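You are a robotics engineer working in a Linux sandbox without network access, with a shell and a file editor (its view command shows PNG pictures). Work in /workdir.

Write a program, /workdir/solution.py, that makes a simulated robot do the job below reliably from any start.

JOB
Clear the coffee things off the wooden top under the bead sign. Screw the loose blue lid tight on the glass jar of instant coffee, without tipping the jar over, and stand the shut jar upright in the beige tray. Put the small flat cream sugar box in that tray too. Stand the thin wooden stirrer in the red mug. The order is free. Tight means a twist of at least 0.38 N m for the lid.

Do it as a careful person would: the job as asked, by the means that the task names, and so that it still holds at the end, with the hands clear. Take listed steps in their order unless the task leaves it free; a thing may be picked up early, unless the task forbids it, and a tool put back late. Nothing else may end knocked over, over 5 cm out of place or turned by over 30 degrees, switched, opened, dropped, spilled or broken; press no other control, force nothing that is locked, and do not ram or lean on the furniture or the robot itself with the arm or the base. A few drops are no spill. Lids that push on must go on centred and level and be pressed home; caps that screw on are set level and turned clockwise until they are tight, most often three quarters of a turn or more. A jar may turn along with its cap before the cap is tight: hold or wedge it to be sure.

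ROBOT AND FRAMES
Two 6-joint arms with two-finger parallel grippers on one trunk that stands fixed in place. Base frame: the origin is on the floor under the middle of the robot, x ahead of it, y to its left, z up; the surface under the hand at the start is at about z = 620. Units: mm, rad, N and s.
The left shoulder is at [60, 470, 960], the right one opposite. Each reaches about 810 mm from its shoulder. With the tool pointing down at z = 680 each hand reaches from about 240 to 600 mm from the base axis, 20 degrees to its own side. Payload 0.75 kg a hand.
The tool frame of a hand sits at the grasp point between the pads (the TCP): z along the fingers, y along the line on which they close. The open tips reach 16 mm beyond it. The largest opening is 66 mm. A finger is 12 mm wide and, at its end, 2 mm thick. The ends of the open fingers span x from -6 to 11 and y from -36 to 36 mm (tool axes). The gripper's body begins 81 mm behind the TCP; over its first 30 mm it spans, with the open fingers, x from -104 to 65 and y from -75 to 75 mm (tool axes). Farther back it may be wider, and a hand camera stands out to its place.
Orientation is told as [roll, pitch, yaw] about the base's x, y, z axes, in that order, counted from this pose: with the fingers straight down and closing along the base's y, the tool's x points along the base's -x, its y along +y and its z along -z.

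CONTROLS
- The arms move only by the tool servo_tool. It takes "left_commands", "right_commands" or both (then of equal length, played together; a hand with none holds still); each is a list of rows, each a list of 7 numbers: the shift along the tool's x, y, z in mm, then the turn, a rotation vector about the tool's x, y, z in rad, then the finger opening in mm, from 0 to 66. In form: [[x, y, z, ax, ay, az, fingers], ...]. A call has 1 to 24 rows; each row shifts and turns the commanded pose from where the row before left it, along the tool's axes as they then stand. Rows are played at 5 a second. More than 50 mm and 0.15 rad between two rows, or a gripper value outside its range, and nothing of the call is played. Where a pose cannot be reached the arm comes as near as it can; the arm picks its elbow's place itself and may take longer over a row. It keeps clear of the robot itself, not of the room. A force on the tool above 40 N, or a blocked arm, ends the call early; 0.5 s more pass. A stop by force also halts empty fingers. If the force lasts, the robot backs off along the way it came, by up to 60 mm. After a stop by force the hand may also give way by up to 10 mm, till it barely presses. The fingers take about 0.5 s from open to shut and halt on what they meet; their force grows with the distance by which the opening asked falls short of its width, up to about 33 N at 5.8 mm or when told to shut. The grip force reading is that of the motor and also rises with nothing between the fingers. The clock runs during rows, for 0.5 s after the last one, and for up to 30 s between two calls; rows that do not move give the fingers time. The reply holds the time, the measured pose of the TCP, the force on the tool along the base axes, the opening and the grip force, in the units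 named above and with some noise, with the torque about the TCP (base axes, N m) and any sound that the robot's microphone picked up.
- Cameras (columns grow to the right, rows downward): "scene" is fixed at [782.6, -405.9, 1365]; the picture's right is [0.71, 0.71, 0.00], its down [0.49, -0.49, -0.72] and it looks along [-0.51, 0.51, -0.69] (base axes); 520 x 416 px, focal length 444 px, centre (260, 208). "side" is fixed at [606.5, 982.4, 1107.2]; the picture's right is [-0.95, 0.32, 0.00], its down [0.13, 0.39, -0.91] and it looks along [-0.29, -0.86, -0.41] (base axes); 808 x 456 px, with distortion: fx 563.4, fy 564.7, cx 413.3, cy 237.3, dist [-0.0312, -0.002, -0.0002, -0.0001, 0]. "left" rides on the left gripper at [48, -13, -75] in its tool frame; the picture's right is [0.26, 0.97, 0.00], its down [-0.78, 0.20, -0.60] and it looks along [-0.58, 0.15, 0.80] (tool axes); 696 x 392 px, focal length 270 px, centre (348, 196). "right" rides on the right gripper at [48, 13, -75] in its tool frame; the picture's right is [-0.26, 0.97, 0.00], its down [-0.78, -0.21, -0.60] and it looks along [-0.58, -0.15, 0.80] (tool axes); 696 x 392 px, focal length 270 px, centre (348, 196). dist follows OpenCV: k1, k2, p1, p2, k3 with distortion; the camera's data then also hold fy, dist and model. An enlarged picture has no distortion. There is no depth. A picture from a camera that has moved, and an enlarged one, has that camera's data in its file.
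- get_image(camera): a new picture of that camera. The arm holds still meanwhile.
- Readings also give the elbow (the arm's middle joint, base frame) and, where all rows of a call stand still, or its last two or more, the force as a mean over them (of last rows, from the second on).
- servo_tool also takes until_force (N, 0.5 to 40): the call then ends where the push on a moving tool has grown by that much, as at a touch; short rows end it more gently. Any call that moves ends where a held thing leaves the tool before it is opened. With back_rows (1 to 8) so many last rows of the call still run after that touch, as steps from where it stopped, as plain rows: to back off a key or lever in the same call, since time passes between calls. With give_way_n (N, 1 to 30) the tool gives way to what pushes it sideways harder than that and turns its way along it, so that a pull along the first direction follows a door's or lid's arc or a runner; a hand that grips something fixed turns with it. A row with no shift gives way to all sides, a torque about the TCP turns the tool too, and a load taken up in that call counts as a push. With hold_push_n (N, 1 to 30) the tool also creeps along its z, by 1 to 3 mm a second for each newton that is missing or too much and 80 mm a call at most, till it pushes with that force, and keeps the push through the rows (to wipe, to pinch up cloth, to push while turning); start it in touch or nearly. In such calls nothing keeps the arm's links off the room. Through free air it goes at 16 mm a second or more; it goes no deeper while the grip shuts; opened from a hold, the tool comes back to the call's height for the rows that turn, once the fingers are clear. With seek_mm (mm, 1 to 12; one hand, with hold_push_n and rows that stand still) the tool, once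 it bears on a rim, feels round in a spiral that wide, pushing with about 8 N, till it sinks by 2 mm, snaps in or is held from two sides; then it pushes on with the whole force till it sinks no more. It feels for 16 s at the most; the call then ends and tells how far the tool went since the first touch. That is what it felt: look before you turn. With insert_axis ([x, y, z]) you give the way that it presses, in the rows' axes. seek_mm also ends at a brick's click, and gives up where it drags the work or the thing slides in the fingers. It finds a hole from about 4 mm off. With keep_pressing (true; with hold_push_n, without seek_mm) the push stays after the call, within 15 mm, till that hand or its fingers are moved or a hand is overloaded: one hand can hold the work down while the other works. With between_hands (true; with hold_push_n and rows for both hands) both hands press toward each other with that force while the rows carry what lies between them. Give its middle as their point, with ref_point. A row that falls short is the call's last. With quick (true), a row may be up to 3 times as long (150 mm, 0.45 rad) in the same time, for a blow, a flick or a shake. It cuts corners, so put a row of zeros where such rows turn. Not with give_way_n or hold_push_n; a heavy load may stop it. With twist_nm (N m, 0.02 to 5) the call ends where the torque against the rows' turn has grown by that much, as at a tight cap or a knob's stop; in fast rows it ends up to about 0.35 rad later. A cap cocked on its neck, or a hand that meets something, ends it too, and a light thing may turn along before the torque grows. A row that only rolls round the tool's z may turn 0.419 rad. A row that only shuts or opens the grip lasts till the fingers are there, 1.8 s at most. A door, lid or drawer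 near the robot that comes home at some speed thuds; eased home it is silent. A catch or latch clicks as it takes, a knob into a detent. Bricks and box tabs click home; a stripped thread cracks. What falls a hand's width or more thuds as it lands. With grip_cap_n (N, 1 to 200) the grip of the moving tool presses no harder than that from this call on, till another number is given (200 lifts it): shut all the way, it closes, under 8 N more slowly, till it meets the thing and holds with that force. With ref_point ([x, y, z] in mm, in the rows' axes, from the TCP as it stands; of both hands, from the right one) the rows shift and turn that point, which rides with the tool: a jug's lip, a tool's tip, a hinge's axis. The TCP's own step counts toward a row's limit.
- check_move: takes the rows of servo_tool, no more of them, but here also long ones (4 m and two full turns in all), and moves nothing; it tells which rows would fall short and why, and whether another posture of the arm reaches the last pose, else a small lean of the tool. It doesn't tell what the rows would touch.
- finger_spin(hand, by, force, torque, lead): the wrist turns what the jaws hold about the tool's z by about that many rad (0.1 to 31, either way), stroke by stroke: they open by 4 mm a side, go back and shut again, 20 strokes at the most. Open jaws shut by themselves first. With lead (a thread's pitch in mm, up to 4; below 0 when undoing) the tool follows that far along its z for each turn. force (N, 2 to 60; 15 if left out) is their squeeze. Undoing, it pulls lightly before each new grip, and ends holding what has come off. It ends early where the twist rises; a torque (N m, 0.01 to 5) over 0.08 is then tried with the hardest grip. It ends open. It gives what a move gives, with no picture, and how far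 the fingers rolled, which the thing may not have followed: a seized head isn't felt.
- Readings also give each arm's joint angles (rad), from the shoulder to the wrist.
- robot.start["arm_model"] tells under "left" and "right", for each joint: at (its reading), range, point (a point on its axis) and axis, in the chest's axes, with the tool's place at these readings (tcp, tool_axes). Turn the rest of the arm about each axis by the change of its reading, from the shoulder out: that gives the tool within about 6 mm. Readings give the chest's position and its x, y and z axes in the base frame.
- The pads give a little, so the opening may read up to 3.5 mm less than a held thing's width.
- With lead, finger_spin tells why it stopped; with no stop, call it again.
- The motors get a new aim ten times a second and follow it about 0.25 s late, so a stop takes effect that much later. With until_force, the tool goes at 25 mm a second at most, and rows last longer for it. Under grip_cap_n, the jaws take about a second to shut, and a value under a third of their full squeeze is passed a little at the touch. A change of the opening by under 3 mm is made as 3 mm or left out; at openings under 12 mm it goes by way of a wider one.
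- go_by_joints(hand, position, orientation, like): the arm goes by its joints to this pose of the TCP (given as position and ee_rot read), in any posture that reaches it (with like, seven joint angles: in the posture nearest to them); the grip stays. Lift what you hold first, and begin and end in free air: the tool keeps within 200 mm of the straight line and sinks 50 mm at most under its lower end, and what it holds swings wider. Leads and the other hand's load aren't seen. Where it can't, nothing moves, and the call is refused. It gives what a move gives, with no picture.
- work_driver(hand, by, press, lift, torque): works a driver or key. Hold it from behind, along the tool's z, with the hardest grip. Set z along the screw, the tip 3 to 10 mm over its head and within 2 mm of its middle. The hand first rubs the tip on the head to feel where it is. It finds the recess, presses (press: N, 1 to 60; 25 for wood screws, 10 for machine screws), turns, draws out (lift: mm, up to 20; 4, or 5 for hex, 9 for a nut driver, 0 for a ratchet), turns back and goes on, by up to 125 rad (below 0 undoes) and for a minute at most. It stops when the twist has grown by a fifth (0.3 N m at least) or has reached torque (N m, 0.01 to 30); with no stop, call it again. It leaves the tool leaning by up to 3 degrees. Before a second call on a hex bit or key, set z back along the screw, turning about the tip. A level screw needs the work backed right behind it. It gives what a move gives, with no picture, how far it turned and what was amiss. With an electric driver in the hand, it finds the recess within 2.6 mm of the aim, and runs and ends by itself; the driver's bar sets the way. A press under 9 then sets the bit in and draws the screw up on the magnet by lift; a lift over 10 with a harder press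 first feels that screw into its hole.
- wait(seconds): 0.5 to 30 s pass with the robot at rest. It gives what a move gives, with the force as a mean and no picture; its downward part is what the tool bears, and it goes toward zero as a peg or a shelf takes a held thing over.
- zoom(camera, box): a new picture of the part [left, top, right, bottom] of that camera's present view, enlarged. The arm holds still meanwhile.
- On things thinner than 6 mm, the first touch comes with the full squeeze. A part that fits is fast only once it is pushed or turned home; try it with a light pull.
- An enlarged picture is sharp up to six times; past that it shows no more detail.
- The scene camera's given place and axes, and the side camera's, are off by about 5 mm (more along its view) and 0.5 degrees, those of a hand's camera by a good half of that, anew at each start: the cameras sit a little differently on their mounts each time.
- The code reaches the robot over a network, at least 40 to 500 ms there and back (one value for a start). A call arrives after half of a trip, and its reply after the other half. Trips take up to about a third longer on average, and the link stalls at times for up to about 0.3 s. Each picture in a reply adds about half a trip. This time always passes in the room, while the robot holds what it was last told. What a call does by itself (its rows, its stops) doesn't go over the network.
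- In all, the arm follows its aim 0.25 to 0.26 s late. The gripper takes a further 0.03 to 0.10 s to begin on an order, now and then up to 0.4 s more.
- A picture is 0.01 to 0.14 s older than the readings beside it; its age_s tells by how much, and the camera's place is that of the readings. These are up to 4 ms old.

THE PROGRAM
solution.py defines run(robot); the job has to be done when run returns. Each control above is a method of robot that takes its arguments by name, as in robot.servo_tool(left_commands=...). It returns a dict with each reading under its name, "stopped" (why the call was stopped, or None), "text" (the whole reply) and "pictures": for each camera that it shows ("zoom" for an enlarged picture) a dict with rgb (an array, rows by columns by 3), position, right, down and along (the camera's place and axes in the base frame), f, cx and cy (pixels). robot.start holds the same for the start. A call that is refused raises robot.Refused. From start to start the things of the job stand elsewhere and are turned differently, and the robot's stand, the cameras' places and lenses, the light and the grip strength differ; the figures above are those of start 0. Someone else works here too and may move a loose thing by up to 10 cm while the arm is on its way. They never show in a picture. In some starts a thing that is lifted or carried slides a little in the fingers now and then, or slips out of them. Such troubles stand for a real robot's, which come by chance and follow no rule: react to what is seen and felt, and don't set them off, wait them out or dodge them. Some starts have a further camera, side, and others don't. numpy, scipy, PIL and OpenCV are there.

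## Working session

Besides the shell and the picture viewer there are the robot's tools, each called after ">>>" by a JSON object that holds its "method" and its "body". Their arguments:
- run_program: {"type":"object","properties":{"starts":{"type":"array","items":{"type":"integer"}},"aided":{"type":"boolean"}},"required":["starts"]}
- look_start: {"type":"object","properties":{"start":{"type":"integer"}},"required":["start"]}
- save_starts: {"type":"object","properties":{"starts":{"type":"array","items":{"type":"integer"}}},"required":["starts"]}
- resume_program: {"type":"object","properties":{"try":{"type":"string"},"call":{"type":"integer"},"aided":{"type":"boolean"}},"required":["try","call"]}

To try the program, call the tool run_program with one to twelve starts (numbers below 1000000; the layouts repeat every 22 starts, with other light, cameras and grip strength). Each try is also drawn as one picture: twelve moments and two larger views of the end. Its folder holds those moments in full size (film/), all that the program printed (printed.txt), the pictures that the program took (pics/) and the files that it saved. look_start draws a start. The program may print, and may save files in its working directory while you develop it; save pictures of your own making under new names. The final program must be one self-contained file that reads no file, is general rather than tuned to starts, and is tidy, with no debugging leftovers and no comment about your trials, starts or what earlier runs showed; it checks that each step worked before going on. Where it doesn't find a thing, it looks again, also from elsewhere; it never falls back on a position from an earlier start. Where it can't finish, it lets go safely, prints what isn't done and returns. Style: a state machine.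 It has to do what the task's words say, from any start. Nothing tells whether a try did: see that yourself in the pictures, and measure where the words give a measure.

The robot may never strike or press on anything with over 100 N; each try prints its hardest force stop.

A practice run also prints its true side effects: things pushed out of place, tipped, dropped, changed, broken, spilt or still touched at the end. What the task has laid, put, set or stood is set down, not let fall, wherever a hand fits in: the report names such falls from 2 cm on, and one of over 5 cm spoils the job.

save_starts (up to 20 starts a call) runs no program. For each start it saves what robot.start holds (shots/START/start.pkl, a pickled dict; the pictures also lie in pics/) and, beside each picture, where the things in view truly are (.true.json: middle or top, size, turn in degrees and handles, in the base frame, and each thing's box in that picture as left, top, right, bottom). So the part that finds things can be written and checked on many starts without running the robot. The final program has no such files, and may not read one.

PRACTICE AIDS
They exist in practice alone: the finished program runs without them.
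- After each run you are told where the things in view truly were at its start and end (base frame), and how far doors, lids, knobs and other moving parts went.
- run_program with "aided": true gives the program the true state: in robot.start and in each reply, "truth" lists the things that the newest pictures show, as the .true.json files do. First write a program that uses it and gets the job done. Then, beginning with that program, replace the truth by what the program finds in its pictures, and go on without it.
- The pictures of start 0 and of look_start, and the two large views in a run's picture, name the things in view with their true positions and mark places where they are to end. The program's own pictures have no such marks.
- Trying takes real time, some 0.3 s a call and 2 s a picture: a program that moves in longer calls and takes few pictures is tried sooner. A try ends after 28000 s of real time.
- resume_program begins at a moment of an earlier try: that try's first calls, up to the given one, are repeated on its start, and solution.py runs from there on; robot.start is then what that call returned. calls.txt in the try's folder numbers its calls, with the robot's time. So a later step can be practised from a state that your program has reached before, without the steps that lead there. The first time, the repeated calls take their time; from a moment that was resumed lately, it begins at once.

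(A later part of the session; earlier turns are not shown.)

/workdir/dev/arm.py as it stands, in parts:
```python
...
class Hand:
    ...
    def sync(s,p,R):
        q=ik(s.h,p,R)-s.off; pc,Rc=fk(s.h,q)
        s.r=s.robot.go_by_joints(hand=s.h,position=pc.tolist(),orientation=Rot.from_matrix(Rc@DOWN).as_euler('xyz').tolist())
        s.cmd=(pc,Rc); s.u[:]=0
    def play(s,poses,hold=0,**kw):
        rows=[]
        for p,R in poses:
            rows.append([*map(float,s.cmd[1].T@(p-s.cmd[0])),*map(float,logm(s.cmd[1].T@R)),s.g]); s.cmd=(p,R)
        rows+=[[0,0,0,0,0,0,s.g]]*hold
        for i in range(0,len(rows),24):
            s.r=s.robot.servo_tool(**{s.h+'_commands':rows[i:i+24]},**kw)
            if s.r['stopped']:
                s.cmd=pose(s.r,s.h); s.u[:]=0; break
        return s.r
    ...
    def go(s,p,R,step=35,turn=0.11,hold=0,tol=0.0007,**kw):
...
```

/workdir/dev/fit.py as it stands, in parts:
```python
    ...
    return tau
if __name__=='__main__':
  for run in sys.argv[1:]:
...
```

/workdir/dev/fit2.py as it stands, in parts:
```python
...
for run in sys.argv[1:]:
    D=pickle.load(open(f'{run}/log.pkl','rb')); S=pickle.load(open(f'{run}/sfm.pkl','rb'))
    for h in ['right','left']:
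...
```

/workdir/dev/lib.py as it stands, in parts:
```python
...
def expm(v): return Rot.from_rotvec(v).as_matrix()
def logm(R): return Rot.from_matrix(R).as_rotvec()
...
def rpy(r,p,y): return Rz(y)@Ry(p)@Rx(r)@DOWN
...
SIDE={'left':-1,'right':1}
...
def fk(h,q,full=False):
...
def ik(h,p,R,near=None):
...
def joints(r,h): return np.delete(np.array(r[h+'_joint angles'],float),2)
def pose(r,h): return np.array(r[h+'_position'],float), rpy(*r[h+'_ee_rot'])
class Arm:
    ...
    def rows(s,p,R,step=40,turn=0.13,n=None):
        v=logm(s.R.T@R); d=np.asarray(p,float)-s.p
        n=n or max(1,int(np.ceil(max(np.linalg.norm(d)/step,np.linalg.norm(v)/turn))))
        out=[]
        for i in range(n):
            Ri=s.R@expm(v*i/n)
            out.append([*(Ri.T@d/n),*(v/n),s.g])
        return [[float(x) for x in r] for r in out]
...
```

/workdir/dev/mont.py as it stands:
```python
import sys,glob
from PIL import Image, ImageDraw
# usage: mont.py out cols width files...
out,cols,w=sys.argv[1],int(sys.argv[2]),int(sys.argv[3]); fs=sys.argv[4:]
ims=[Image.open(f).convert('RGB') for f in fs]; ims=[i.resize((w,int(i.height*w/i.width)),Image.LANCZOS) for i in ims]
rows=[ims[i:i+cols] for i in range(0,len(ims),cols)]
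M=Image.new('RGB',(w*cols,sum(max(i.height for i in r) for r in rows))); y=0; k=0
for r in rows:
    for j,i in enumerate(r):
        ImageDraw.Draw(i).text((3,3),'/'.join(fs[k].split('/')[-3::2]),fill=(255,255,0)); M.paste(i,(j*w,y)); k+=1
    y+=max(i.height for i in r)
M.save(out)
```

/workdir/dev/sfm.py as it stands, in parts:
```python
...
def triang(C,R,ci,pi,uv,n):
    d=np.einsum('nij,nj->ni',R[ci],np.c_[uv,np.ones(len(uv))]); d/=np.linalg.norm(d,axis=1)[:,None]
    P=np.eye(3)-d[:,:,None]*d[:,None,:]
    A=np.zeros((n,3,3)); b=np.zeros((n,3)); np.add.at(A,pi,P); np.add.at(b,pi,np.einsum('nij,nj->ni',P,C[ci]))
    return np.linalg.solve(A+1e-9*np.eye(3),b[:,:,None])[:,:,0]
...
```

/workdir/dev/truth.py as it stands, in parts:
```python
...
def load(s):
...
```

```bash
cd /workdir; python3 - <<'E'
s=open('dev/arm.py').read()
s=s.replace("""            rows.append([*map(float,s.cmd[1].T@(p-s.cmd[0])),*map(float,logm(s.cmd[1].T@R)),s.g]); s.cmd=(p,R)
""","""            d=p-s.cmd[0]; v=logm(s.cmd[1].T@R); n=max(1,int(np.ceil(max(np.linalg.norm(d)/49,np.linalg.norm(v)/.148))))
            for i in range(n): rows.append([*map(float,(s.cmd[1]@expm(v*i/n)).T@d/n),*map(float,v/n),s.g])
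            s.cmd=(p,R)
""")
open('dev/arm.py','w').write(s)
E
```

```text
(no output)
```

>>> {"method": "run_program", "body": {"starts": [1], "aided": true}}

```text
start 1: the program ran to its end; ended at 30 s after 32 calls; force stops 1, the hardest at 40 N; side effects: none; picture: runs/008_start1/film.png
truly, at the start (base frame, mm): coffee jar middle [311.0, 96.0, 701.0], turned -14.0 degrees; wooden stirrer middle [384.0, -304.0, 622.0], turned -149.0 degrees; staff mug0 top [543.0, -69.0, 626.0], turned 9.0 degrees; finished work tray top [365.0, 383.0, 622.0], turned -51.0 degrees; sugar box middle [445.0, -9.0, 626.0], turned 93.0 degrees; lid middle [310.0, -40.0, 633.0], turned -90.0 degrees; mug middle [561.0, -66.0, 668.0], turned 9.0 degrees; finished work tray middle [365.0, 383.0, 640.0], turned -51.0 degrees
truly, at the end (base frame, mm): coffee jar middle [311.0, 96.0, 701.0], turned -14.0 degrees; wooden stirrer middle [384.0, -304.0, 622.0], turned -149.0 degrees; staff mug0 top [543.0, -69.0, 626.0], turned 9.0 degrees; finished work tray top [365.0, 383.0, 622.0], turned -51.0 degrees; sugar box middle [445.0, -9.0, 626.0], turned 93.0 degrees; lid middle [292.0, -18.0, 633.0], turned -90.0 degrees; mug middle [561.0, -66.0, 668.0], turned 9.0 degrees; top plan chest drawer middle [509.0, 80.0, 532.0], slid to 0.0 (shut 0.0, open 613.0); finished work tray middle [365.0, 383.0, 640.0], turned -51.0 degrees; second plan chest drawer middle [509.0, 80.0, 431.0], slid to -0.0 (shut 0.0, open 613.0); round bead middle [787.0, 424.0, 860.0], turned -122.0 degrees; round bead middle [787.0, 458.0, 860.0], turned 114.0 degrees; button middle [787.0, 361.0, 853.0], turned 131.0 degrees; button middle [787.0, 327.0, 853.0], turned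 -105.0 degrees; third plan chest drawer middle [509.0, 80.0, 330.0], slid to 0.0 (shut 0.0, open 613.0)
truly, parts that move: top plan chest drawer slides from 0 (shut) to 613 (open) mm: 0 at the start, 0 to 0 on the way, 0 at the end; second plan chest drawer slides from 0 (shut) to 613 (open) mm: -0 at the start, -0 to -0 on the way, -0 at the end; third plan chest drawer slides from 0 (shut) to 613 (open) mm: 0 at the start, 0 to 0 on the way, 0 at the end
.   8.23] [ 2.3 16.9 -0.5 -0.9  6.1  6.7]
   settle [3.9  0.29 8.11] [-0.3 17.2 -1.8  2.9  2.  -0.3]
   settle [ 3.61 -0.23  6.71] [-0.6 13.1  0.9  0.4  0.3  0. ]
   settle [-0.14 -0.95  1.69] [-1.1  3.2  0.5 -2.7 -5.5 -2.4]
   settle [ 0.58 -0.1   1.38] [-0.5  2.3  1.1  1.1 -2.  -0.3]
   settle [ 0.49 -0.04  0.88] [-0.8  1.9 -0.3  2.4  0.7 -3.4]
 right t 10.9 [309.8 -40.4 719.1] z [-0.003 -0.001 -1.   ] q6 -0.00 F [1.9, 4.3, -9.3] T [0.32, -0.27, 0.03] w 65.9 0.1  []
   settle [4.1  0.08 6.19] [-0.2 11.9  1.4  1.3  0.  -3.6]
   settle [0.39 0.05 1.97] [ 0.7  4.5 -1.4 -2.1 -1.9 -0.3]
   settle [2.82 0.27 0.98] [ 0.  -0.4  5.6  1.8  3.3  1.2]
   settle [-1.29 -0.45 -1.23] [ 0.4 -0.7 -4.1 -4.6  3.  -0. ]
   settle [-0.9   0.19 -0.36] [ 0.1 -2.5  4.1  1.1 -9.3 -4. ]
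 right t 17.5 [310.3 -39.1 668.4] z [ 0.003  0.007 -1.   ] q6 -0.00 F [8.5, 16.2, -10.8] T [-0.38, 0.12, 0.0] w 65.9 0.1  []
664 right t 19.5 [308.5 -42.9 661.8] z [-0.003 -0.008 -1.   ] q6 -0.00 F [-7.0, -11.0, 8.4] T [-0.02, 0.1, 0.02] w 65.9 0.1  []
660 right t 20.4 [309.8 -40.6 661.8] z [-0.003 -0.002 -1.   ] q6 -0.01 F [-7.4, -12.8, 14.2] T [-0.25, 0.39, 0.04] w 65.9 0.1  []
656 right t 21.4 [310.2 -39.  661.7] z [-0.001  0.    -1.   ] q6 -0.01 F [-8.6, -14.1, 18.1] T [-0.29, 0.65, 0.15] w 65.9 0.1  []
652 right t 22.4 [309.9 -36.9 661.7] z [ 0.001  0.006 -1.   ] q6 -0.01 F [-7.6, -14.3, 22.5] T [-0.25, 0.83, 0.24] w 65.9 0.1  []
648 right t 23.3 [309.9 -35.5 661.3] z [ 0.003  0.009 -1.   ] q6 -0.02 F [-11.8, -17.4, 29.0] T [-0.19, 0.99, 0.31] w 65.9 0.0  []
644 right t 24.6 [310.4 -34.1 661.4] z [ 0.003  0.013 -1.   ] q6 -0.03 F [2.1, 4.9, 3.5] T [0.42, 0.19, 0.07] w 65.9 0.0 stopped in row 1 (right hand): the force on the tool passed its limit at 40 N (the readings are from after the stop); the commanded pose is now the measured one ['stops so far: 1, the hardest at 40 N', 'stopped in row 1 (right hand): the force on the tool passed its limit at 40 N (the readings are from after the stop); the commanded pose is now the measured one']
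shut right t 27.0 [312.1 -32.9 664.5] z [ 0.008  0.016 -1.   ] q6 -0.02 F [-2.5, -4.0, 2.7] T [0.18, -0.03, 0.01] w 0.0 25.7  ['stops so far: 1, the hardest at 40 N']
lift right t 28.7 [312.8 -33.3 711.9] z [ 0.015  0.022 -1.   ] q6 0.01 F [7.4, 15.1, -9.5] T [0.37, -0.11, 0.02] w 0.0 25.8  ['stops so far: 1, the hardest at 40 N']
{'name': 'lid', 'centre': [292.0, -18.0, 633.0], 'size': [66.0, 65.0, 26.0], 'yaw': -90.0, 'tilt': 0, 'foot_top_z': [620.0, 646.0]}
```

```bash
cd /workdir; R=$(ls -d runs/* | tail -1); head -22 $R/printed.txt; python3 dev/mont.py dev/t.png 3 620 $(ls $R/pics/*.png | tail -n +5)
```

```text
 left t 1.5 [349.3 398.2 942.5] z [-0.029  0.008 -1.   ] q6 0.25 F [13.0, -5.0, 1.8] T [0.02, 0.36, 0.11] w 65.9 0.1  []
 right t 3.2 [307.9 -69.6 878.5] z [-0.002 -0.01  -1.   ] q6 -0.02 F [1.0, 3.7, 4.5] T [-0.34, 0.29, -0.12] w 65.9 0.0  []
   settle [5.13 1.   8.23] [ 2.3 16.9 -0.5 -0.9  6.1  6.7]
   settle [3.9  0.29 8.11] [-0.3 17.2 -1.8  2.9  2.  -0.3]
   settle [ 3.61 -0.23  6.71] [-0.6 13.1  0.9  0.4  0.3  0. ]
   settle [-0.14 -0.95  1.69] [-1.1  3.2  0.5 -2.7 -5.5 -2.4]
   settle [ 0.58 -0.1   1.38] [-0.5  2.3  1.1  1.1 -2.  -0.3]
   settle [ 0.49 -0.04  0.88] [-0.8  1.9 -0.3  2.4  0.7 -3.4]
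 right t 10.9 [309.8 -40.4 719.1] z [-0.003 -0.001 -1.   ] q6 -0.00 F [1.9, 4.3, -9.3] T [0.32, -0.27, 0.03] w 65.9 0.1  []
   settle [4.1  0.08 6.19] [-0.2 11.9  1.4  1.3  0.  -3.6]
   settle [0.39 0.05 1.97] [ 0.7  4.5 -1.4 -2.1 -1.9 -0.3]
   settle [2.82 0.27 0.98] [ 0.  -0.4  5.6  1.8  3.3  1.2]
   settle [-1.29 -0.45 -1.23] [ 0.4 -0.7 -4.1 -4.6  3.  -0. ]
   settle [-0.9   0.19 -0.36] [ 0.1 -2.5  4.1  1.1 -9.3 -4. ]
 right t 17.5 [310.3 -39.1 668.4] z [ 0.003  0.007 -1.   ] q6 -0.00 F [8.5, 16.2, -10.8] T [-0.38, 0.12, 0.0] w 65.9 0.1  []
664 right t 19.5 [308.5 -42.9 661.8] z [-0.003 -0.008 -1.   ] q6 -0.00 F [-7.0, -11.0, 8.4] T [-0.02, 0.1, 0.02] w 65.9 0.1  []
660 right t 20.4 [309.8 -40.6 661.8] z [-0.003 -0.002 -1.   ] q6 -0.01 F [-7.4, -12.8, 14.2] T [-0.25, 0.39, 0.04] w 65.9 0.1  []
656 right t 21.4 [310.2 -39.  661.7] z [-0.001  0.    -1.   ] q6 -0.01 F [-8.6, -14.1, 18.1] T [-0.29, 0.65, 0.15] w 65.9 0.1  []
652 right t 22.4 [309.9 -36.9 661.7] z [ 0.001  0.006 -1.   ] q6 -0.01 F [-7.6, -14.3, 22.5] T [-0.25, 0.83, 0.24] w 65.9 0.1  []
648 right t 23.3 [309.9 -35.5 661.3] z [ 0.003  0.009 -1.   ] q6 -0.02 F [-11.8, -17.4, 29.0] T [-0.19, 0.99, 0.31] w 65.9 0.0  []
644 right t 24.6 [310.4 -34.1 661.4] z [ 0.003  0.013 -1.   ] q6 -0.03 F [2.1, 4.9, 3.5] T [0.42, 0.19, 0.07] w 65.9 0.0 stopped in row 1 (right hand): the force on the tool passed its limit at 40 N (the readings are from after the stop); the commanded pose is now the measured one ['stops so far: 1, the hardest at 40 N', 'stopped in row 1 (right hand): the force on the tool passed its limit at 40 N (the readings are from after the stop); the commanded pose is now the measured one']
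shut right t 27.0 [312.1 -32.9 664.5] z [ 0.008  0.016 -1.   ] q6 -0.02 F [-2.5, -4.0, 2.7] T [0.18, -0.03, 0.01] w 0.0 25.7  ['stops so far: 1, the hardest at 40 N']
```

View /workdir/dev/t.png

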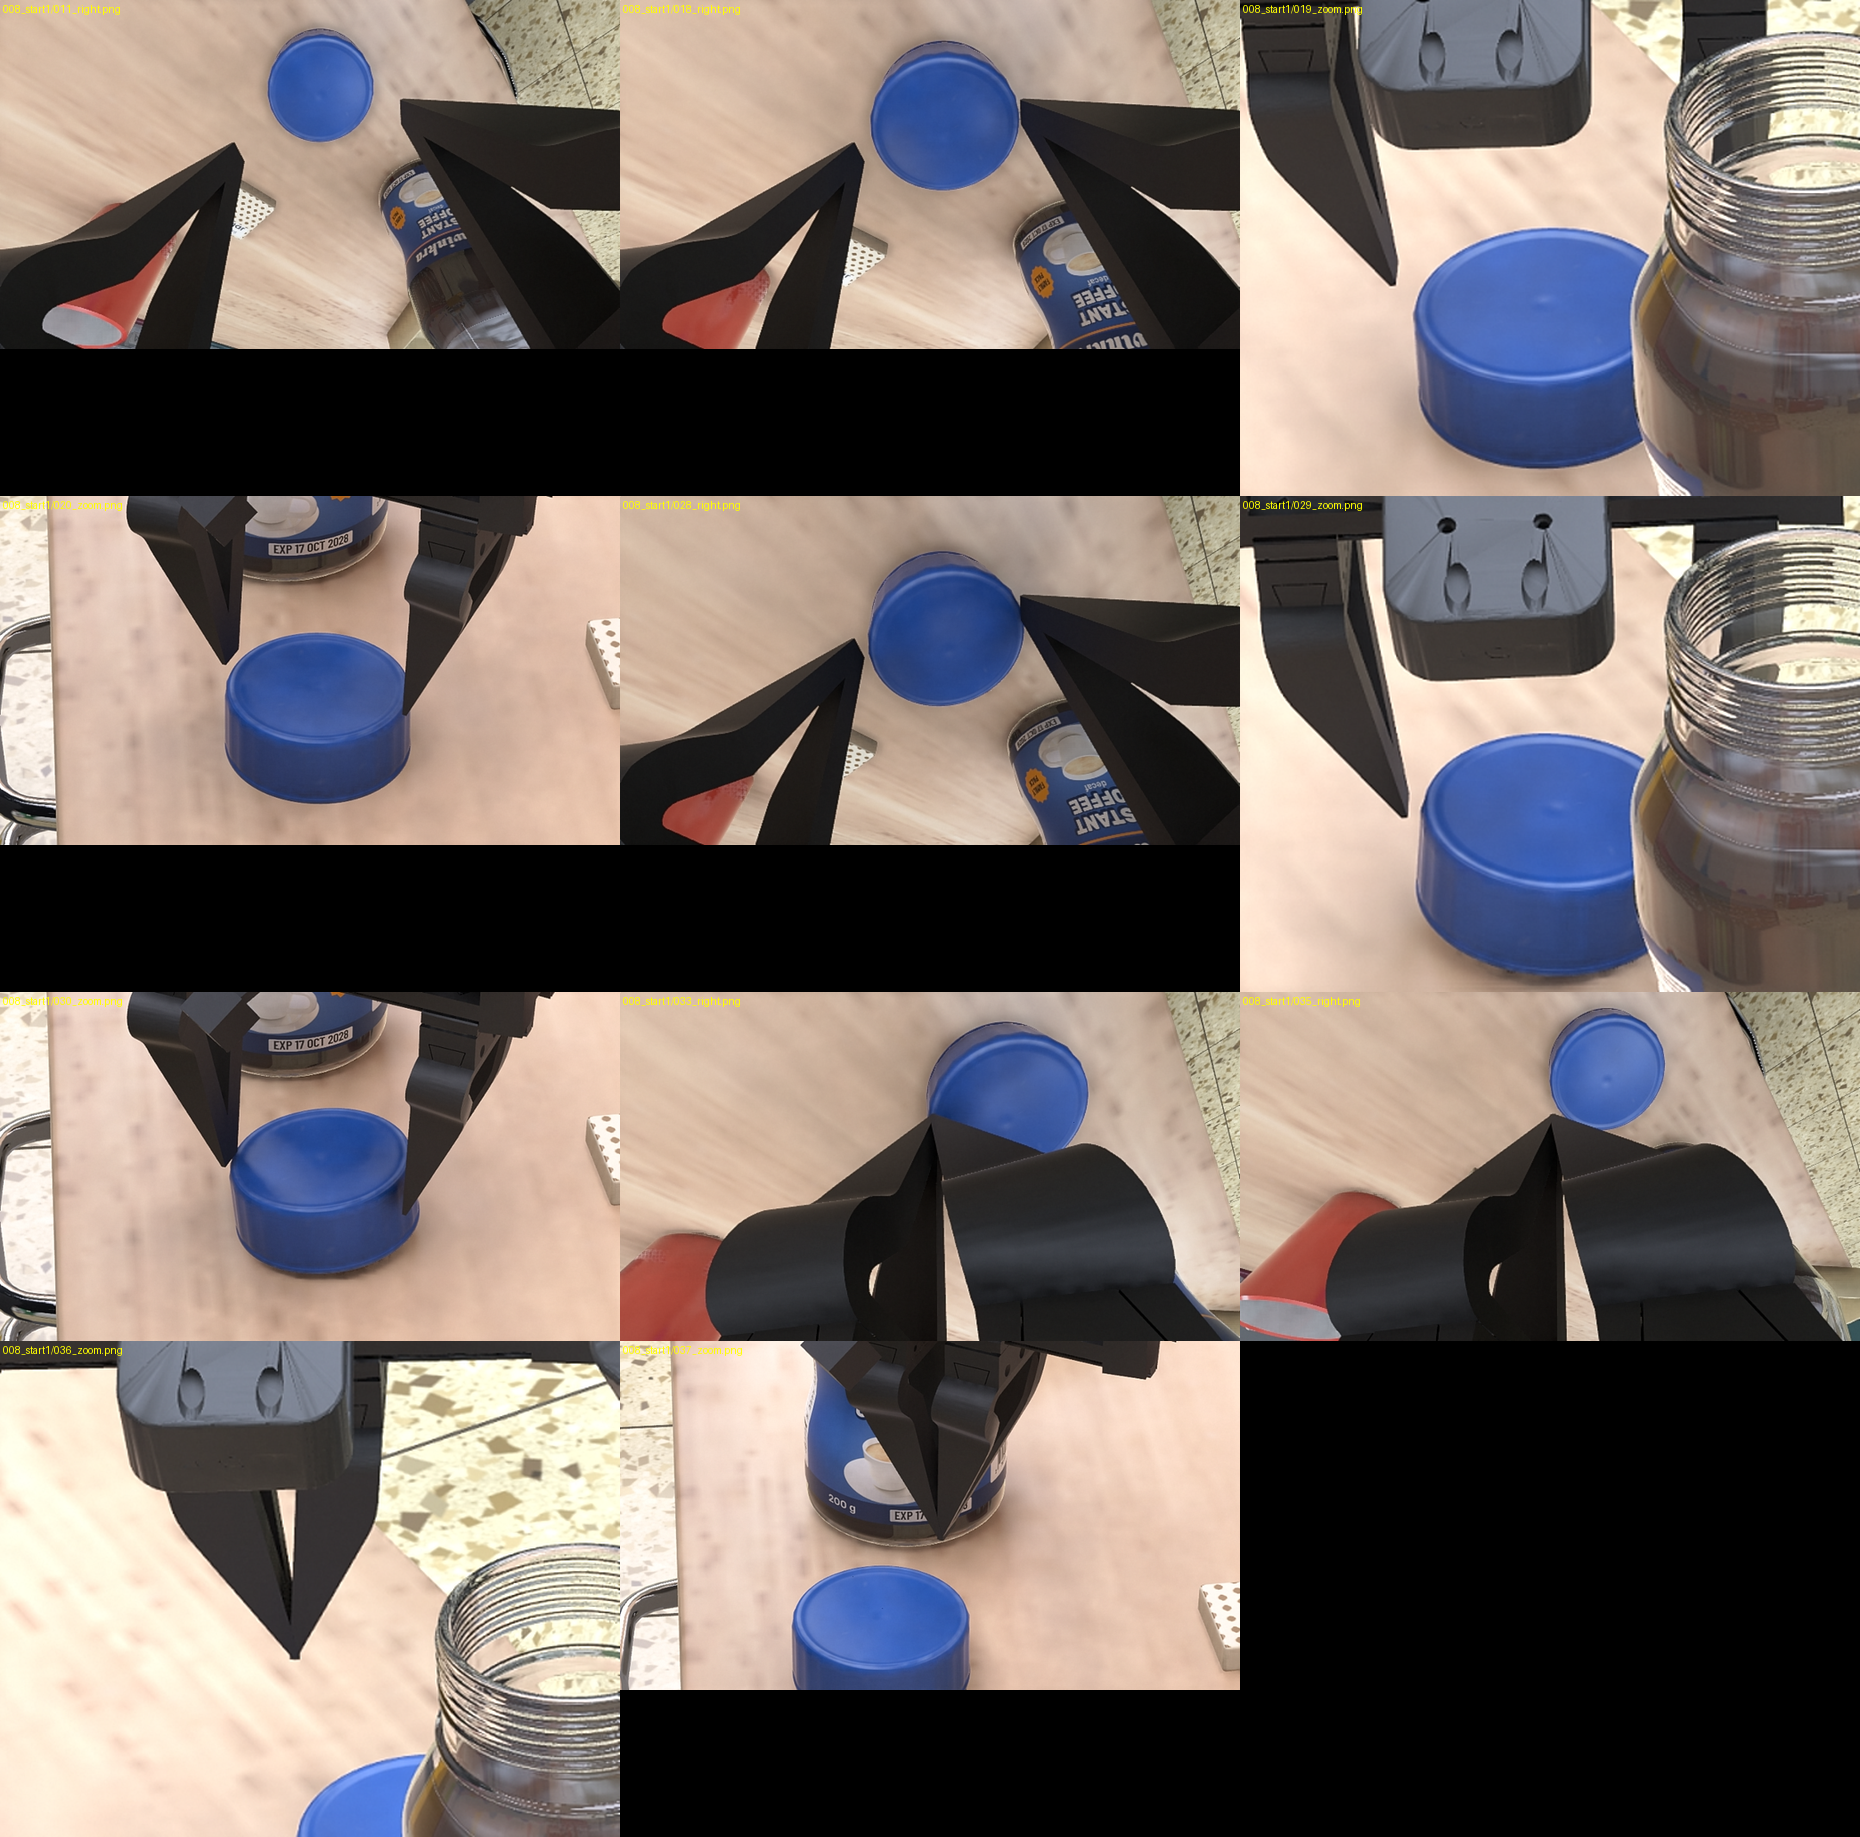

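```bash
cd /workdir
cat > solution.py <<'E'
import sys; sys.path.insert(0,'/workdir/dev')
from arm import *
# x, outward y, z, roll, pitch, yaw for the right hand; mirrored for the left
VIEWS=[(340,260,960,0,0,0),(300,170,1000,.15,.2,.45),(460,190,960,0,-.1,-.1),(420,150,900,-.2,.15,-.7),(330,340,900,.25,-.3,-.5),(470,330,1010,.35,.3,.5),(360,250,890,-.15,-.15,1.1),(300,330,1000,.1,-.2,.3)]
def run(robot):
    log=[]
    H={h:Hand(robot,h,np.zeros(6)) for h in ['left','right']}
    for k,(x,y,z,r,p,w) in enumerate(VIEWS):
        for h in ['left','right']:
            s=SIDE[h]; P=np.array([x,40-s*y,z],float); R=rpy(s*r,p,s*w)
            if k==0: H[h].sync(P,R)
            else: H[h].go(P,R,hold=1)
        for h in ['left','right']:
            im=robot.get_image(camera=h)
            log.append(dict(h=h,pic=im['pictures'][h],r=H['right'].r,truth=im.get('truth')))
    pickle.dump(dict(start=robot.start,log=log),open('log.pkl','wb'))
E
```

```text
(no output)
```

>>> {"method": "run_program", "body": {"starts": [0,1,17], "aided": true}}

```text
start 0: the program ran to its end; ended at 41 s after 32 calls; force stops 0; side effects: none; picture: runs/009_start0/film.png
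truly, at the start (base frame, mm): coffee jar middle [256.0, 176.0, 701.0], turned 21.0 degrees; wooden stirrer middle [470.0, -134.0, 622.0], turned -174.0 degrees; staff mug0 top [362.0, -33.0, 626.0], turned -2.0 degrees; finished work tray top [361.0, 405.0, 622.0], turned -40.0 degrees; sugar box middle [619.0, 189.0, 626.0], turned -34.0 degrees; mug middle [381.0, -34.0, 668.0], turned -2.0 degrees; lid middle [310.0, 60.0, 633.0], turned -90.0 degrees; finished work tray middle [361.0, 405.0, 640.0], turned -40.0 degrees
truly, at the end (base frame, mm): coffee jar middle [256.0, 176.0, 701.0], turned 21.0 degrees; wooden stirrer middle [470.0, -134.0, 622.0], turned -174.0 degrees; staff mug0 top [362.0, -33.0, 626.0], turned -2.0 degrees; finished work tray top [361.0, 405.0, 622.0], turned -40.0 degrees; sugar box middle [619.0, 189.0, 626.0], turned -34.0 degrees; finished work tray middle [361.0, 405.0, 640.0], turned -40.0 degrees; capsule machine crank middle [580.0, -530.0, 901.0], turned to 0.0 degrees (shut 0.0, open 1110.0); hopper capsule middle [649.0, -470.0, 1065.0], turned -91.0 degrees; mug middle [381.0, -34.0, 668.0], turned -2.0 degrees; hopper capsule middle [700.0, -470.0, 1065.0], turned -90.0 degrees
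truly, parts that move: capsule machine crank turns from 0 (shut) to 1110 (open) degrees: 0 at the start, 0 to 0 on the way, 0 at the end; top right small parts cabinet drawer slides from 0 (shut) to 125 (open) mm: 0 at the start, 0 to 0 on the way, 0 at the end; top third small parts cabinet drawer slides from 0 (shut) to 125 (open) mm: 0 at the start, 0 to 0 on the way, 0 at the end; second top left small parts cabinet drawer slides from 0 (shut) to 125 (open) mm: 0 at the start, 0 to 0 on the way, 0 at the end; second right small parts cabinet drawer slides from 0 (shut) to 125 (open) mm: 0 at the start, 0 to 0 on the way, 0 at the end; second top right small parts cabinet drawer slides from 0 (shut) to 125 (open) mm: 0 at the start, 0 to 0 on the way, 0 at the end; second top third small parts cabinet drawer slides from 0 (shut) to 125 (open) mm: 0 at the start, 0 to 0 on the way, 0 at the end; second second third small parts cabinet drawer slides from 0 (shut) to 125 (open) mm: 0 at the start, 0 to 0 on the way, 0 at the end

start 1: the program ran to its end; ended at 43 s after 32 calls; force stops 0; side effects: none; picture: runs/009_start1/film.png
truly, at the start (base frame, mm): coffee jar middle [311.0, 96.0, 701.0], turned -14.0 degrees; wooden stirrer middle [384.0, -304.0, 622.0], turned -149.0 degrees; staff mug0 top [543.0, -69.0, 626.0], turned 9.0 degrees; finished work tray top [365.0, 383.0, 622.0], turned -51.0 degrees; sugar box middle [445.0, -9.0, 626.0], turned 93.0 degrees; lid middle [310.0, -40.0, 633.0], turned -90.0 degrees; mug middle [561.0, -66.0, 668.0], turned 9.0 degrees; finished work tray middle [365.0, 383.0, 640.0], turned -51.0 degrees
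truly, at the end (base frame, mm): coffee jar middle [311.0, 96.0, 701.0], turned -14.0 degrees; wooden stirrer middle [384.0, -304.0, 622.0], turned -149.0 degrees; staff mug0 top [543.0, -69.0, 626.0], turned 9.0 degrees; finished work tray top [365.0, 383.0, 622.0], turned -51.0 degrees; sugar box middle [445.0, -9.0, 626.0], turned 93.0 degrees; finished work tray middle [365.0, 383.0, 640.0], turned -51.0 degrees; lid middle [310.0, -40.0, 633.0], turned -90.0 degrees
truly, parts that move: top third small parts cabinet drawer slides from 0 (shut) to 125 (open) mm: 0 at the start, 0 to 0 on the way, 0 at the end; top right small parts cabinet drawer slides from 0 (shut) to 125 (open) mm: 0 at the start, 0 to 0 on the way, 0 at the end; top second small parts cabinet drawer slides from 0 (shut) to 125 (open) mm: 0 at the start, 0 to 0 on the way, 0 at the end; capsule machine crank turns from 0 (shut) to 1110 (open) degrees: 0 at the start, 0 to 0 on the way, 0 at the end; top left small parts cabinet drawer slides from 0 (shut) to 125 (open) mm: 0 at the start, 0 to 0 on the way, 0 at the end; second top right small parts cabinet drawer slides from 0 (shut) to 125 (open) mm: 0 at the start, 0 to 0 on the way, 0 at the end; top plan chest drawer slides from 0 (shut) to 613 (open) mm: 0 at the start, 0 to 0 on the way, 0 at the end

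start 17: the program ran to its end; ended at 38 s after 32 calls; force stops 0; side effects: none; picture: runs/009_start17/film.png
truly, at the start (base frame, mm): coffee jar middle [384.0, 48.0, 701.0], turned 94.0 degrees; wooden stirrer middle [312.0, -369.0, 622.0], turned -131.0 degrees; staff mug0 top [548.0, -280.0, 626.0], turned -71.0 degrees; finished work tray top [484.0, 267.0, 622.0], turned 114.0 degrees; sugar box middle [483.0, 47.0, 626.0], turned 119.0 degrees; lid middle [310.0, -90.0, 633.0], turned -90.0 degrees; mug middle [554.0, -298.0, 668.0], turned -71.0 degrees; finished work tray middle [484.0, 267.0, 640.0], turned 114.0 degrees; letter S bead middle [786.0, -119.0, 859.0], turned -98.0 degrees; letter S bead middle [786.0, -153.0, 859.0], turned -62.0 degrees; round bead middle [787.0, 117.0, 860.0], turned 165.0 degrees; round bead middle [787.0, 83.0, 860.0], turned -71.0 degrees; letter R bead middle [786.0, -56.0, 859.0], turned -62.0 degrees; star charm middle [787.0, 179.0, 853.0], turned -88.0 degrees; letter T bead middle [786.0, -216.0, 859.0], turned -98.0 degrees; star charm middle [785.0, 215.0, 853.0], turned 148.0 degrees
truly, at the end (base frame, mm): coffee jar middle [384.0, 48.0, 701.0], turned 94.0 degrees; wooden stirrer middle [312.0, -369.0, 622.0], turned -131.0 degrees; staff mug0 top [548.0, -280.0, 626.0], turned -71.0 degrees; finished work tray top [484.0, 267.0, 622.0], turned 114.0 degrees; sugar box middle [483.0, 47.0, 626.0], turned 119.0 degrees; lid middle [310.0, -90.0, 633.0], turned -90.0 degrees; mug middle [554.0, -298.0, 668.0], turned -71.0 degrees; finished work tray middle [484.0, 267.0, 640.0], turned 114.0 degrees
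truly, parts that move: top left small parts cabinet drawer slides from 0 (shut) to 125 (open) mm: 0 at the start, 0 to 0 on the way, 0 at the end
```

```bash
cd /workdir; R=$(ls -d runs/*start17 | tail -1); python3 dev/mont.py dev/t.png 4 420 $(ls $R/pics/*right.png | tail -n +2) $(ls $R/pics/*left.png | tail -n +2)
```

```text
(no output)
```

View /workdir/dev/t.png

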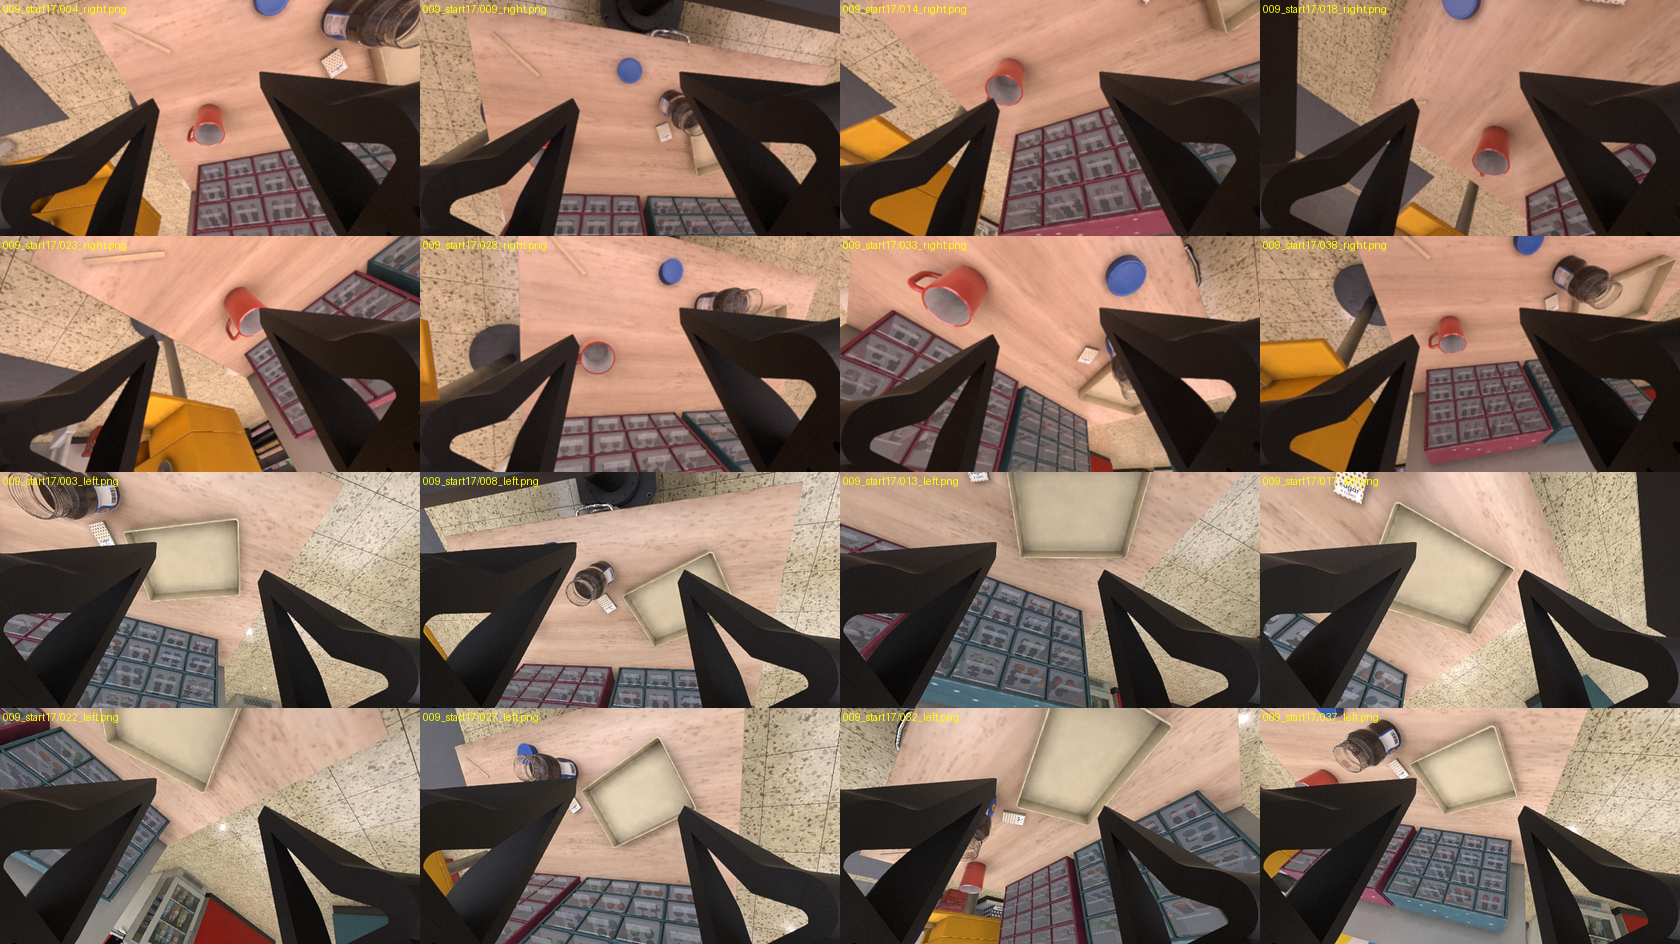

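```bash
cd /workdir/dev; cat > calib.py <<'E'
from lib import *
import cv2, time
from scipy.optimize import least_squares
np.set_printoptions(precision=3,suppress=True,linewidth=200)
def camR(c):
    R=np.array([c['right'],c['down'],c['along']]).T; u,_,v=np.linalg.svd(R); return u@v
def mount0(start,h):
    p,R=pose(start,h); c=start['pictures'][h]
    return np.array([48,13*SIDE[h],-75.]),R.T@camR(c)
def finger_mask(pics):
    v=np.percentile([cv2.GaussianBlur(p['rgb'].max(2),(0,0),1.5) for p in pics],70,axis=0)
    return v<80
def feats(p,mask):
    g=cv2.cvtColor(p['rgb'],cv2.COLOR_RGB2GRAY)
    k,d=cv2.SIFT_create(1500,contrastThreshold=0.004,enable_precise_upscale=True).detectAndCompute(g,mask)
    d=np.sqrt(d/d.sum(1,keepdims=True))
    uv=(np.array([x.pt for x in k])+0.5-[p['cx'],p['cy']])/p['f']; r=np.c_[uv,np.ones(len(uv))]
    return r/np.linalg.norm(r,axis=1)[:,None],d
def best(S,ratio):
    i=np.arange(len(S)); b=S.argmax(1); s1=S[i,b]; back=S.argmax(0); S[i,b]=0; s2=S.max(1)
    ok=(1-s1<ratio**2*(1-s2))&(back[b]==i)&(s1>0.9)
    return i[ok],b[ok]
def calibrate(start,views,verbose=True,plane=True):
    hs=['left','right']; M={h:mount0(start,h) for h in hs}
    masks={h:cv2.erode((~finger_mask([p for g,p in views if g==h])).astype(np.uint8),np.ones((11,11))) for h in hs}
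    Q=[]; F=[]
    for h,p in views:
        R=camR(p)@M[h][1].T; Q.append(ik(h,p['position']-R@M[h][0],R)); F.append(feats(p,masks[h]))
    sig=np.r_[np.tile([.003,.003,.003,.04,.04,.04,3,3,3,.005,.005,.005],2),10]
    def cams(x):
        C=[];Rs=[]
        for (h,_),q in zip(views,Q):
            y=x[12*hs.index(h):]; p,R=fk(h,q+y[:6]); C.append(p+R@(M[h][0]+y[6:9])); Rs.append(R@expm(y[9:12])@M[h][1])
        return np.array(C),np.array(Rs)
    def match(x,gate,ratio):
        C,R=cams(x); out=[]
        for i in range(len(views)):
            for j in range(i):
                a=F[i][0]@R[i].T; b=F[j][0]@R[j].T; t=C[j]-C[i]; t/=np.linalg.norm(t)
                n=np.cross(t,a); n/=np.linalg.norm(n,axis=1)[:,None]
                S=F[i][1]@F[j][1].T
                S*=(np.abs(n.astype(np.float32)@b.T.astype(np.float32))<gate)
                S*=((a@t)[:,None]>(b@t)[None]-gate)
                u,v=best(S,ratio)
                out.append(np.c_[np.full(len(u),i),np.full(len(u),j),F[i][0][u],F[j][0][v]])
        m=np.vstack(out); return m[:,0].astype(int),m[:,1].astype(int),m[:,2:5],m[:,5:]
    def errs(x,m):
        C,R=cams(x); i,j,a,b=m; a=np.einsum('nij,nj->ni',R[i],a); b=np.einsum('nij,nj->ni',R[j],b); t=C[j]-C[i]
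        na,nb=np.cross(t,a),np.cross(t,b); la,lb=np.linalg.norm(na,axis=1),np.linalg.norm(nb,axis=1)
        e=(na*b).sum(1)/np.hypot(la,lb)
        z=620+x[24]; X=C[i]+a*((z-C[i,2])/np.minimum(a[:,2],-.05))[:,None]; Y=C[j]+b*((z-C[j,2])/np.minimum(b[:,2],-.05))[:,None]
        X=(X+Y)/2; da=X-C[i]; db=X-C[j]; da/=np.linalg.norm(da,axis=1)[:,None]; db/=np.linalg.norm(db,axis=1)[:,None]
        g=(np.arccos((da*db).sum(1))-np.arccos((a*b).sum(1)))/2**.5
        return e*270,g*270
    def solve(x,m,scales,flat):
        for sc in scales:
            e,g=errs(x,m); we=1/(1+(e/sc)**2); wg=we/(1+(g/sc)**2)*flat
            f=lambda x:np.concatenate([r*w for r,w in zip(errs(x,m),(we,wg))])/max(.5,sc/2)
            r=f(x); J=np.array([(f(x+d)-r)/1e-3 for d in np.diag(sig*1e-3)]).T
            Hs=J.T@J+np.eye(25); x=x-sig*np.linalg.solve(Hs,J.T@r+x/sig)
        return x,np.sqrt(np.diag(np.linalg.inv(Hs)))*sig
    x=np.zeros(25); t=time.process_time()
    m=match(x,.25,.75); x,sd=solve(x,m,[20,15,10,7,5,4,3,2,2,1.5,1,1],0)
    e,g=errs(x,m)
    if verbose: print('first',len(e),(np.abs(e)<1).sum(),time.process_time()-t)
    m=match(x,.012,.8); x,sd=solve(x,m,[2,2,1.5,1,1,.7,.7,.7,.7],plane)
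    e,g=errs(x,m); ok=np.abs(e)<.7; hand=np.array([hs.index(h) for h,_ in views])
    if verbose:
        print('second',len(e),np.bincount(hand[m[0][ok]]+hand[m[1][ok]]),np.bincount((hand[m[0]]+hand[m[1]])[ok&(np.abs(g)<.7)]),np.median(np.abs(e[ok])),time.process_time()-t)
        for k in range(2): print(hs[k],x[12*k:12*k+6]*1e3,x[12*k+6:12*k+9],x[12*k+9:12*k+12]*1e3,'sd',sd[12*k:12*k+6]*1e3,sd[12*k+6:12*k+9])
        print('table',x[24],sd[24])
    return x,cams(x),M
if __name__=='__main__':
    for run in sys.argv[1:] if (sys:=__import__('sys')) else []:
        D=pickle.load(open(f'{run}/log.pkl','rb')); V=[(l['h'],l['pic']) for l in D['log']]
        print(run); calibrate(D['start'],V)
E
python3 calib.py ../runs/009_start0 ../runs/009_start1 ../runs/009_start17
```

```text
../runs/009_start0
first 3840 2384 1.8690460889999998
second 4788 [1353  393 2092] [626  68 266] 0.11259725995614883 3.7185796890000002
left [-12.943  -1.349   3.142  20.967  11.9   -50.794] [-1.183  0.237  1.302] [ 2.319 -3.8    0.803] sd [0.41  0.688 0.659 0.147 0.579 4.957] [0.117 0.268 0.192]
right [ -6.375  -0.062  -0.795  35.189  -5.42  -22.701] [-2.735 -2.02  -0.271] [-4.386  5.279 -0.185] sd [0.35  0.786 0.732 0.178 0.489 4.955] [0.144 0.246 0.219]
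table -0.9464689342699008 0.23801253284845464
../runs/009_start1
first 4999 3317 2.0273537399999997
second 5978 [2230  470 2242] [1281  140  215] 0.1288217887222932 4.041829288
left [-25.283  -4.873   3.682  49.714  48.089  47.331] [-0.51   0.757  0.091] [ 0.592 -1.236 -0.827] sd [0.379 0.652 0.608 0.134 0.517 4.952] [0.135 0.261 0.169]
right [ 3.354 -2.915  1.306 23.976 -7.841 27.55 ] [-1.798 -3.794  4.039] [ 1.159 -0.341  0.87 ] sd [0.299 0.683 0.721 0.185 0.507 4.955] [0.148 0.259 0.238]
table 0.116478252556342 0.22504418385298935
../runs/009_start17
first 4295 2485 1.9760686399999994
second 4940 [1643  410 1995] [185  13 122] 0.10252586973424044 4.003455757999999
left [-11.652  -3.943  -3.435  64.207 -31.117   0.966] [ 0.152 -0.253  1.732] [1.412 1.913 0.01 ] sd [0.493 0.822 0.929 0.198 0.726 4.955] [0.149 0.292 0.282]
right [-11.933  -2.797   2.494  17.295 -14.24    5.403] [-0.049  1.163  1.149] [-3.319  0.456 -0.077] sd [0.431 0.736 0.825 0.23  0.648 4.955] [0.109 0.259 0.308]
table 6.675627150923415 0.4738781655462001
```

```bash
cd /workdir/dev; sed -i 's/\[.003,.003,.003,.04/[.025,.008,.008,.04/' calib.py; sed -i 's/,2),10\]/,2),3]/' calib.py; python3 - <<'E'
from calib import *
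def lidpos(p,C,R):
    im=p['rgb'].astype(float); m=((im[...,2]>1.35*im[...,0]+10)&(im[...,2]>1.15*im[...,1])&(im[...,2]>70)).astype(np.uint8)
    n,lab,st,cen=cv2.connectedComponentsWithStats(m); out=[]
    for k in range(1,n):
        if st[k,4]<150: continue
        v,u=np.nonzero(lab==k); d=np.c_[(u+.5-p['cx'])/p['f'],(v+.5-p['cy'])/p['f'],np.ones(len(u))]@R.T
        X=C+d*((633-C[2])/d[:,2])[:,None]; w=1/np.abs(d[:,2])**3
        area=w.sum()*((633-C[2])/p['f'])**2
        if area>3200 and area<6000 and v.min()>0 and st[k,4]>.93*cv2.contourArea(cv2.convexHull(np.c_[u,v])): out.append(np.r_[(X*w[:,None]).sum(0)[:2]/w.sum(),area])
    return out
for s in [0,1,17]:
    D=pickle.load(open(f'../runs/009_start{s}/log.pkl','rb')); V=[(l['h'],l['pic']) for l in D['log']]
    for plane in [0,1]:
        x,(C,R),M=calibrate(D['start'],V,plane=plane)
    print([t['centre'] for t in D['start']['truth'] if t['name']=='lid'])
    for (h,p),c,r in zip(V,C,R):
        for o in lidpos(p,c,r): print('   ',h,o)
E
```

```text
first 3840 2382 2.37593855
second 4787 [1349  397 2090] [628  69 272] 0.11072085171066556 4.48640782
left [-13.171  -2.314   4.269  21.103  10.972 -51.008] [-1.263  0.28   1.118] [ 2.551 -3.459  0.803] sd [0.478 0.861 0.803 0.169 0.684 4.962] [0.125 0.285 0.236]
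right [ -6.24   -0.228  -1.274  35.193  -5.004 -22.513] [-2.85  -2.031 -0.382] [-4.376  5.329 -0.184] sd [0.405 0.971 0.871 0.199 0.565 4.957] [0.156 0.249 0.252]
table 0.0 3.0
first 3840 2382 1.7128125500000007
second 4787 [1352  392 2091] [625  69 264] 0.11206812637593822 3.4989931500000004
left [-13.362  -1.562   3.355  20.982  11.752 -50.961] [-1.261  0.165  1.27 ] [ 2.236 -3.58   0.818] sd [0.415 0.714 0.681 0.147 0.588 4.957] [0.13  0.267 0.193]
right [ -6.508   0.003  -0.954  35.166  -5.39  -22.818] [-2.735 -2.009 -0.291] [-4.376  5.324 -0.188] sd [0.352 0.829 0.769 0.178 0.496 4.955] [0.144 0.246 0.223]
table -0.9674568901744395 0.2399207445556592
[[310.0, 60.0, 633.0]]
    left [ 309.825   58.642 3357.507]
    left [ 308.93    59.954 3899.603]
first 4999 3318 1.9892290280000005
second 5978 [2221  466 2244] [1267  136  212] 0.1249663306794929 3.7714068580000006
left [-25.917  -7.774   5.408  49.505  47.883  47.004] [-0.566  0.587  0.397] [ 0.226 -1.041 -0.797] sd [0.44  0.813 0.746 0.148 0.607 4.955] [0.158 0.273 0.208]
right [ 2.937 -3.208  1.281 23.743 -7.716 27.518] [-1.783 -3.721  4.2  ] [ 1.254 -0.406  0.862] sd [0.371 0.787 0.827 0.209 0.584 4.957] [0.176 0.266 0.272]
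table 0.0 3.0
first 4999 3318 1.9768622780000022
second 5978 [2231  495 2244] [1283  152  212] 0.1291242858708194 3.804078348000001
left [-26.406  -4.927   3.739  49.705  48.209  47.113] [-0.56   0.782  0.136] [ 0.636 -1.092 -0.825] sd [0.373 0.669 0.623 0.133 0.522 4.952] [0.134 0.261 0.168]
right [ 3.621 -3.742  1.713 24.007 -7.994 27.433] [-1.767 -3.768  4.026] [ 1.228 -0.361  0.866] sd [0.3   0.708 0.748 0.185 0.515 4.955] [0.153 0.258 0.241]
table 0.11421831215244863 0.22582059375684088
[[310.0, -40.0, 633.0]]
    right [ 307.863  -37.114 3323.336]
    left [ 311.175  -46.798 3302.515]
    right [ 305.893  -37.22  3815.612]
    right [ 304.869  -39.701 3440.602]
first 4295 2487 1.777662748000001
second 4939 [1645  408 1999] [163  11  81] 0.09900632296809889 3.492909978
left [-12.963  -4.551  -3.381  64.226 -30.781   0.616] [-0.032  0.126  1.453] [ 1.878  2.314 -0.031] sd [0.54  0.914 1.051 0.21  0.794 4.957] [0.162 0.319 0.316]
right [-12.341  -4.122   3.134  17.374 -14.24    5.243] [-0.511  0.989  0.695] [-3.613  1.145 -0.072] sd [0.463 0.829 0.926 0.241 0.688 4.956] [0.164 0.275 0.344]
table 0.0 3.0
first 4295 2487 1.804703939000003
second 4939 [1645  409 2003] [179  14 120] 0.10105162771589206 3.511018569000001
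left [-12.293  -4.063  -3.598  64.122 -30.858   0.713] [ 0.171 -0.292  1.818] [1.39  1.994 0.018] sd [0.505 0.873 0.988 0.199 0.746 4.955] [0.151 0.292 0.283]
right [-12.373  -3.532   3.115  17.373 -14.48    5.145] [-0.113  1.263  1.184] [-3.263  0.689 -0.096] sd [0.444 0.765 0.866 0.232 0.663 4.955] [0.152 0.26  0.313]
table 6.0062613617457234 0.47312332264011514
[[310.0, -90.0, 633.0]]
    right [ 316.734  -86.826 3237.173]
```

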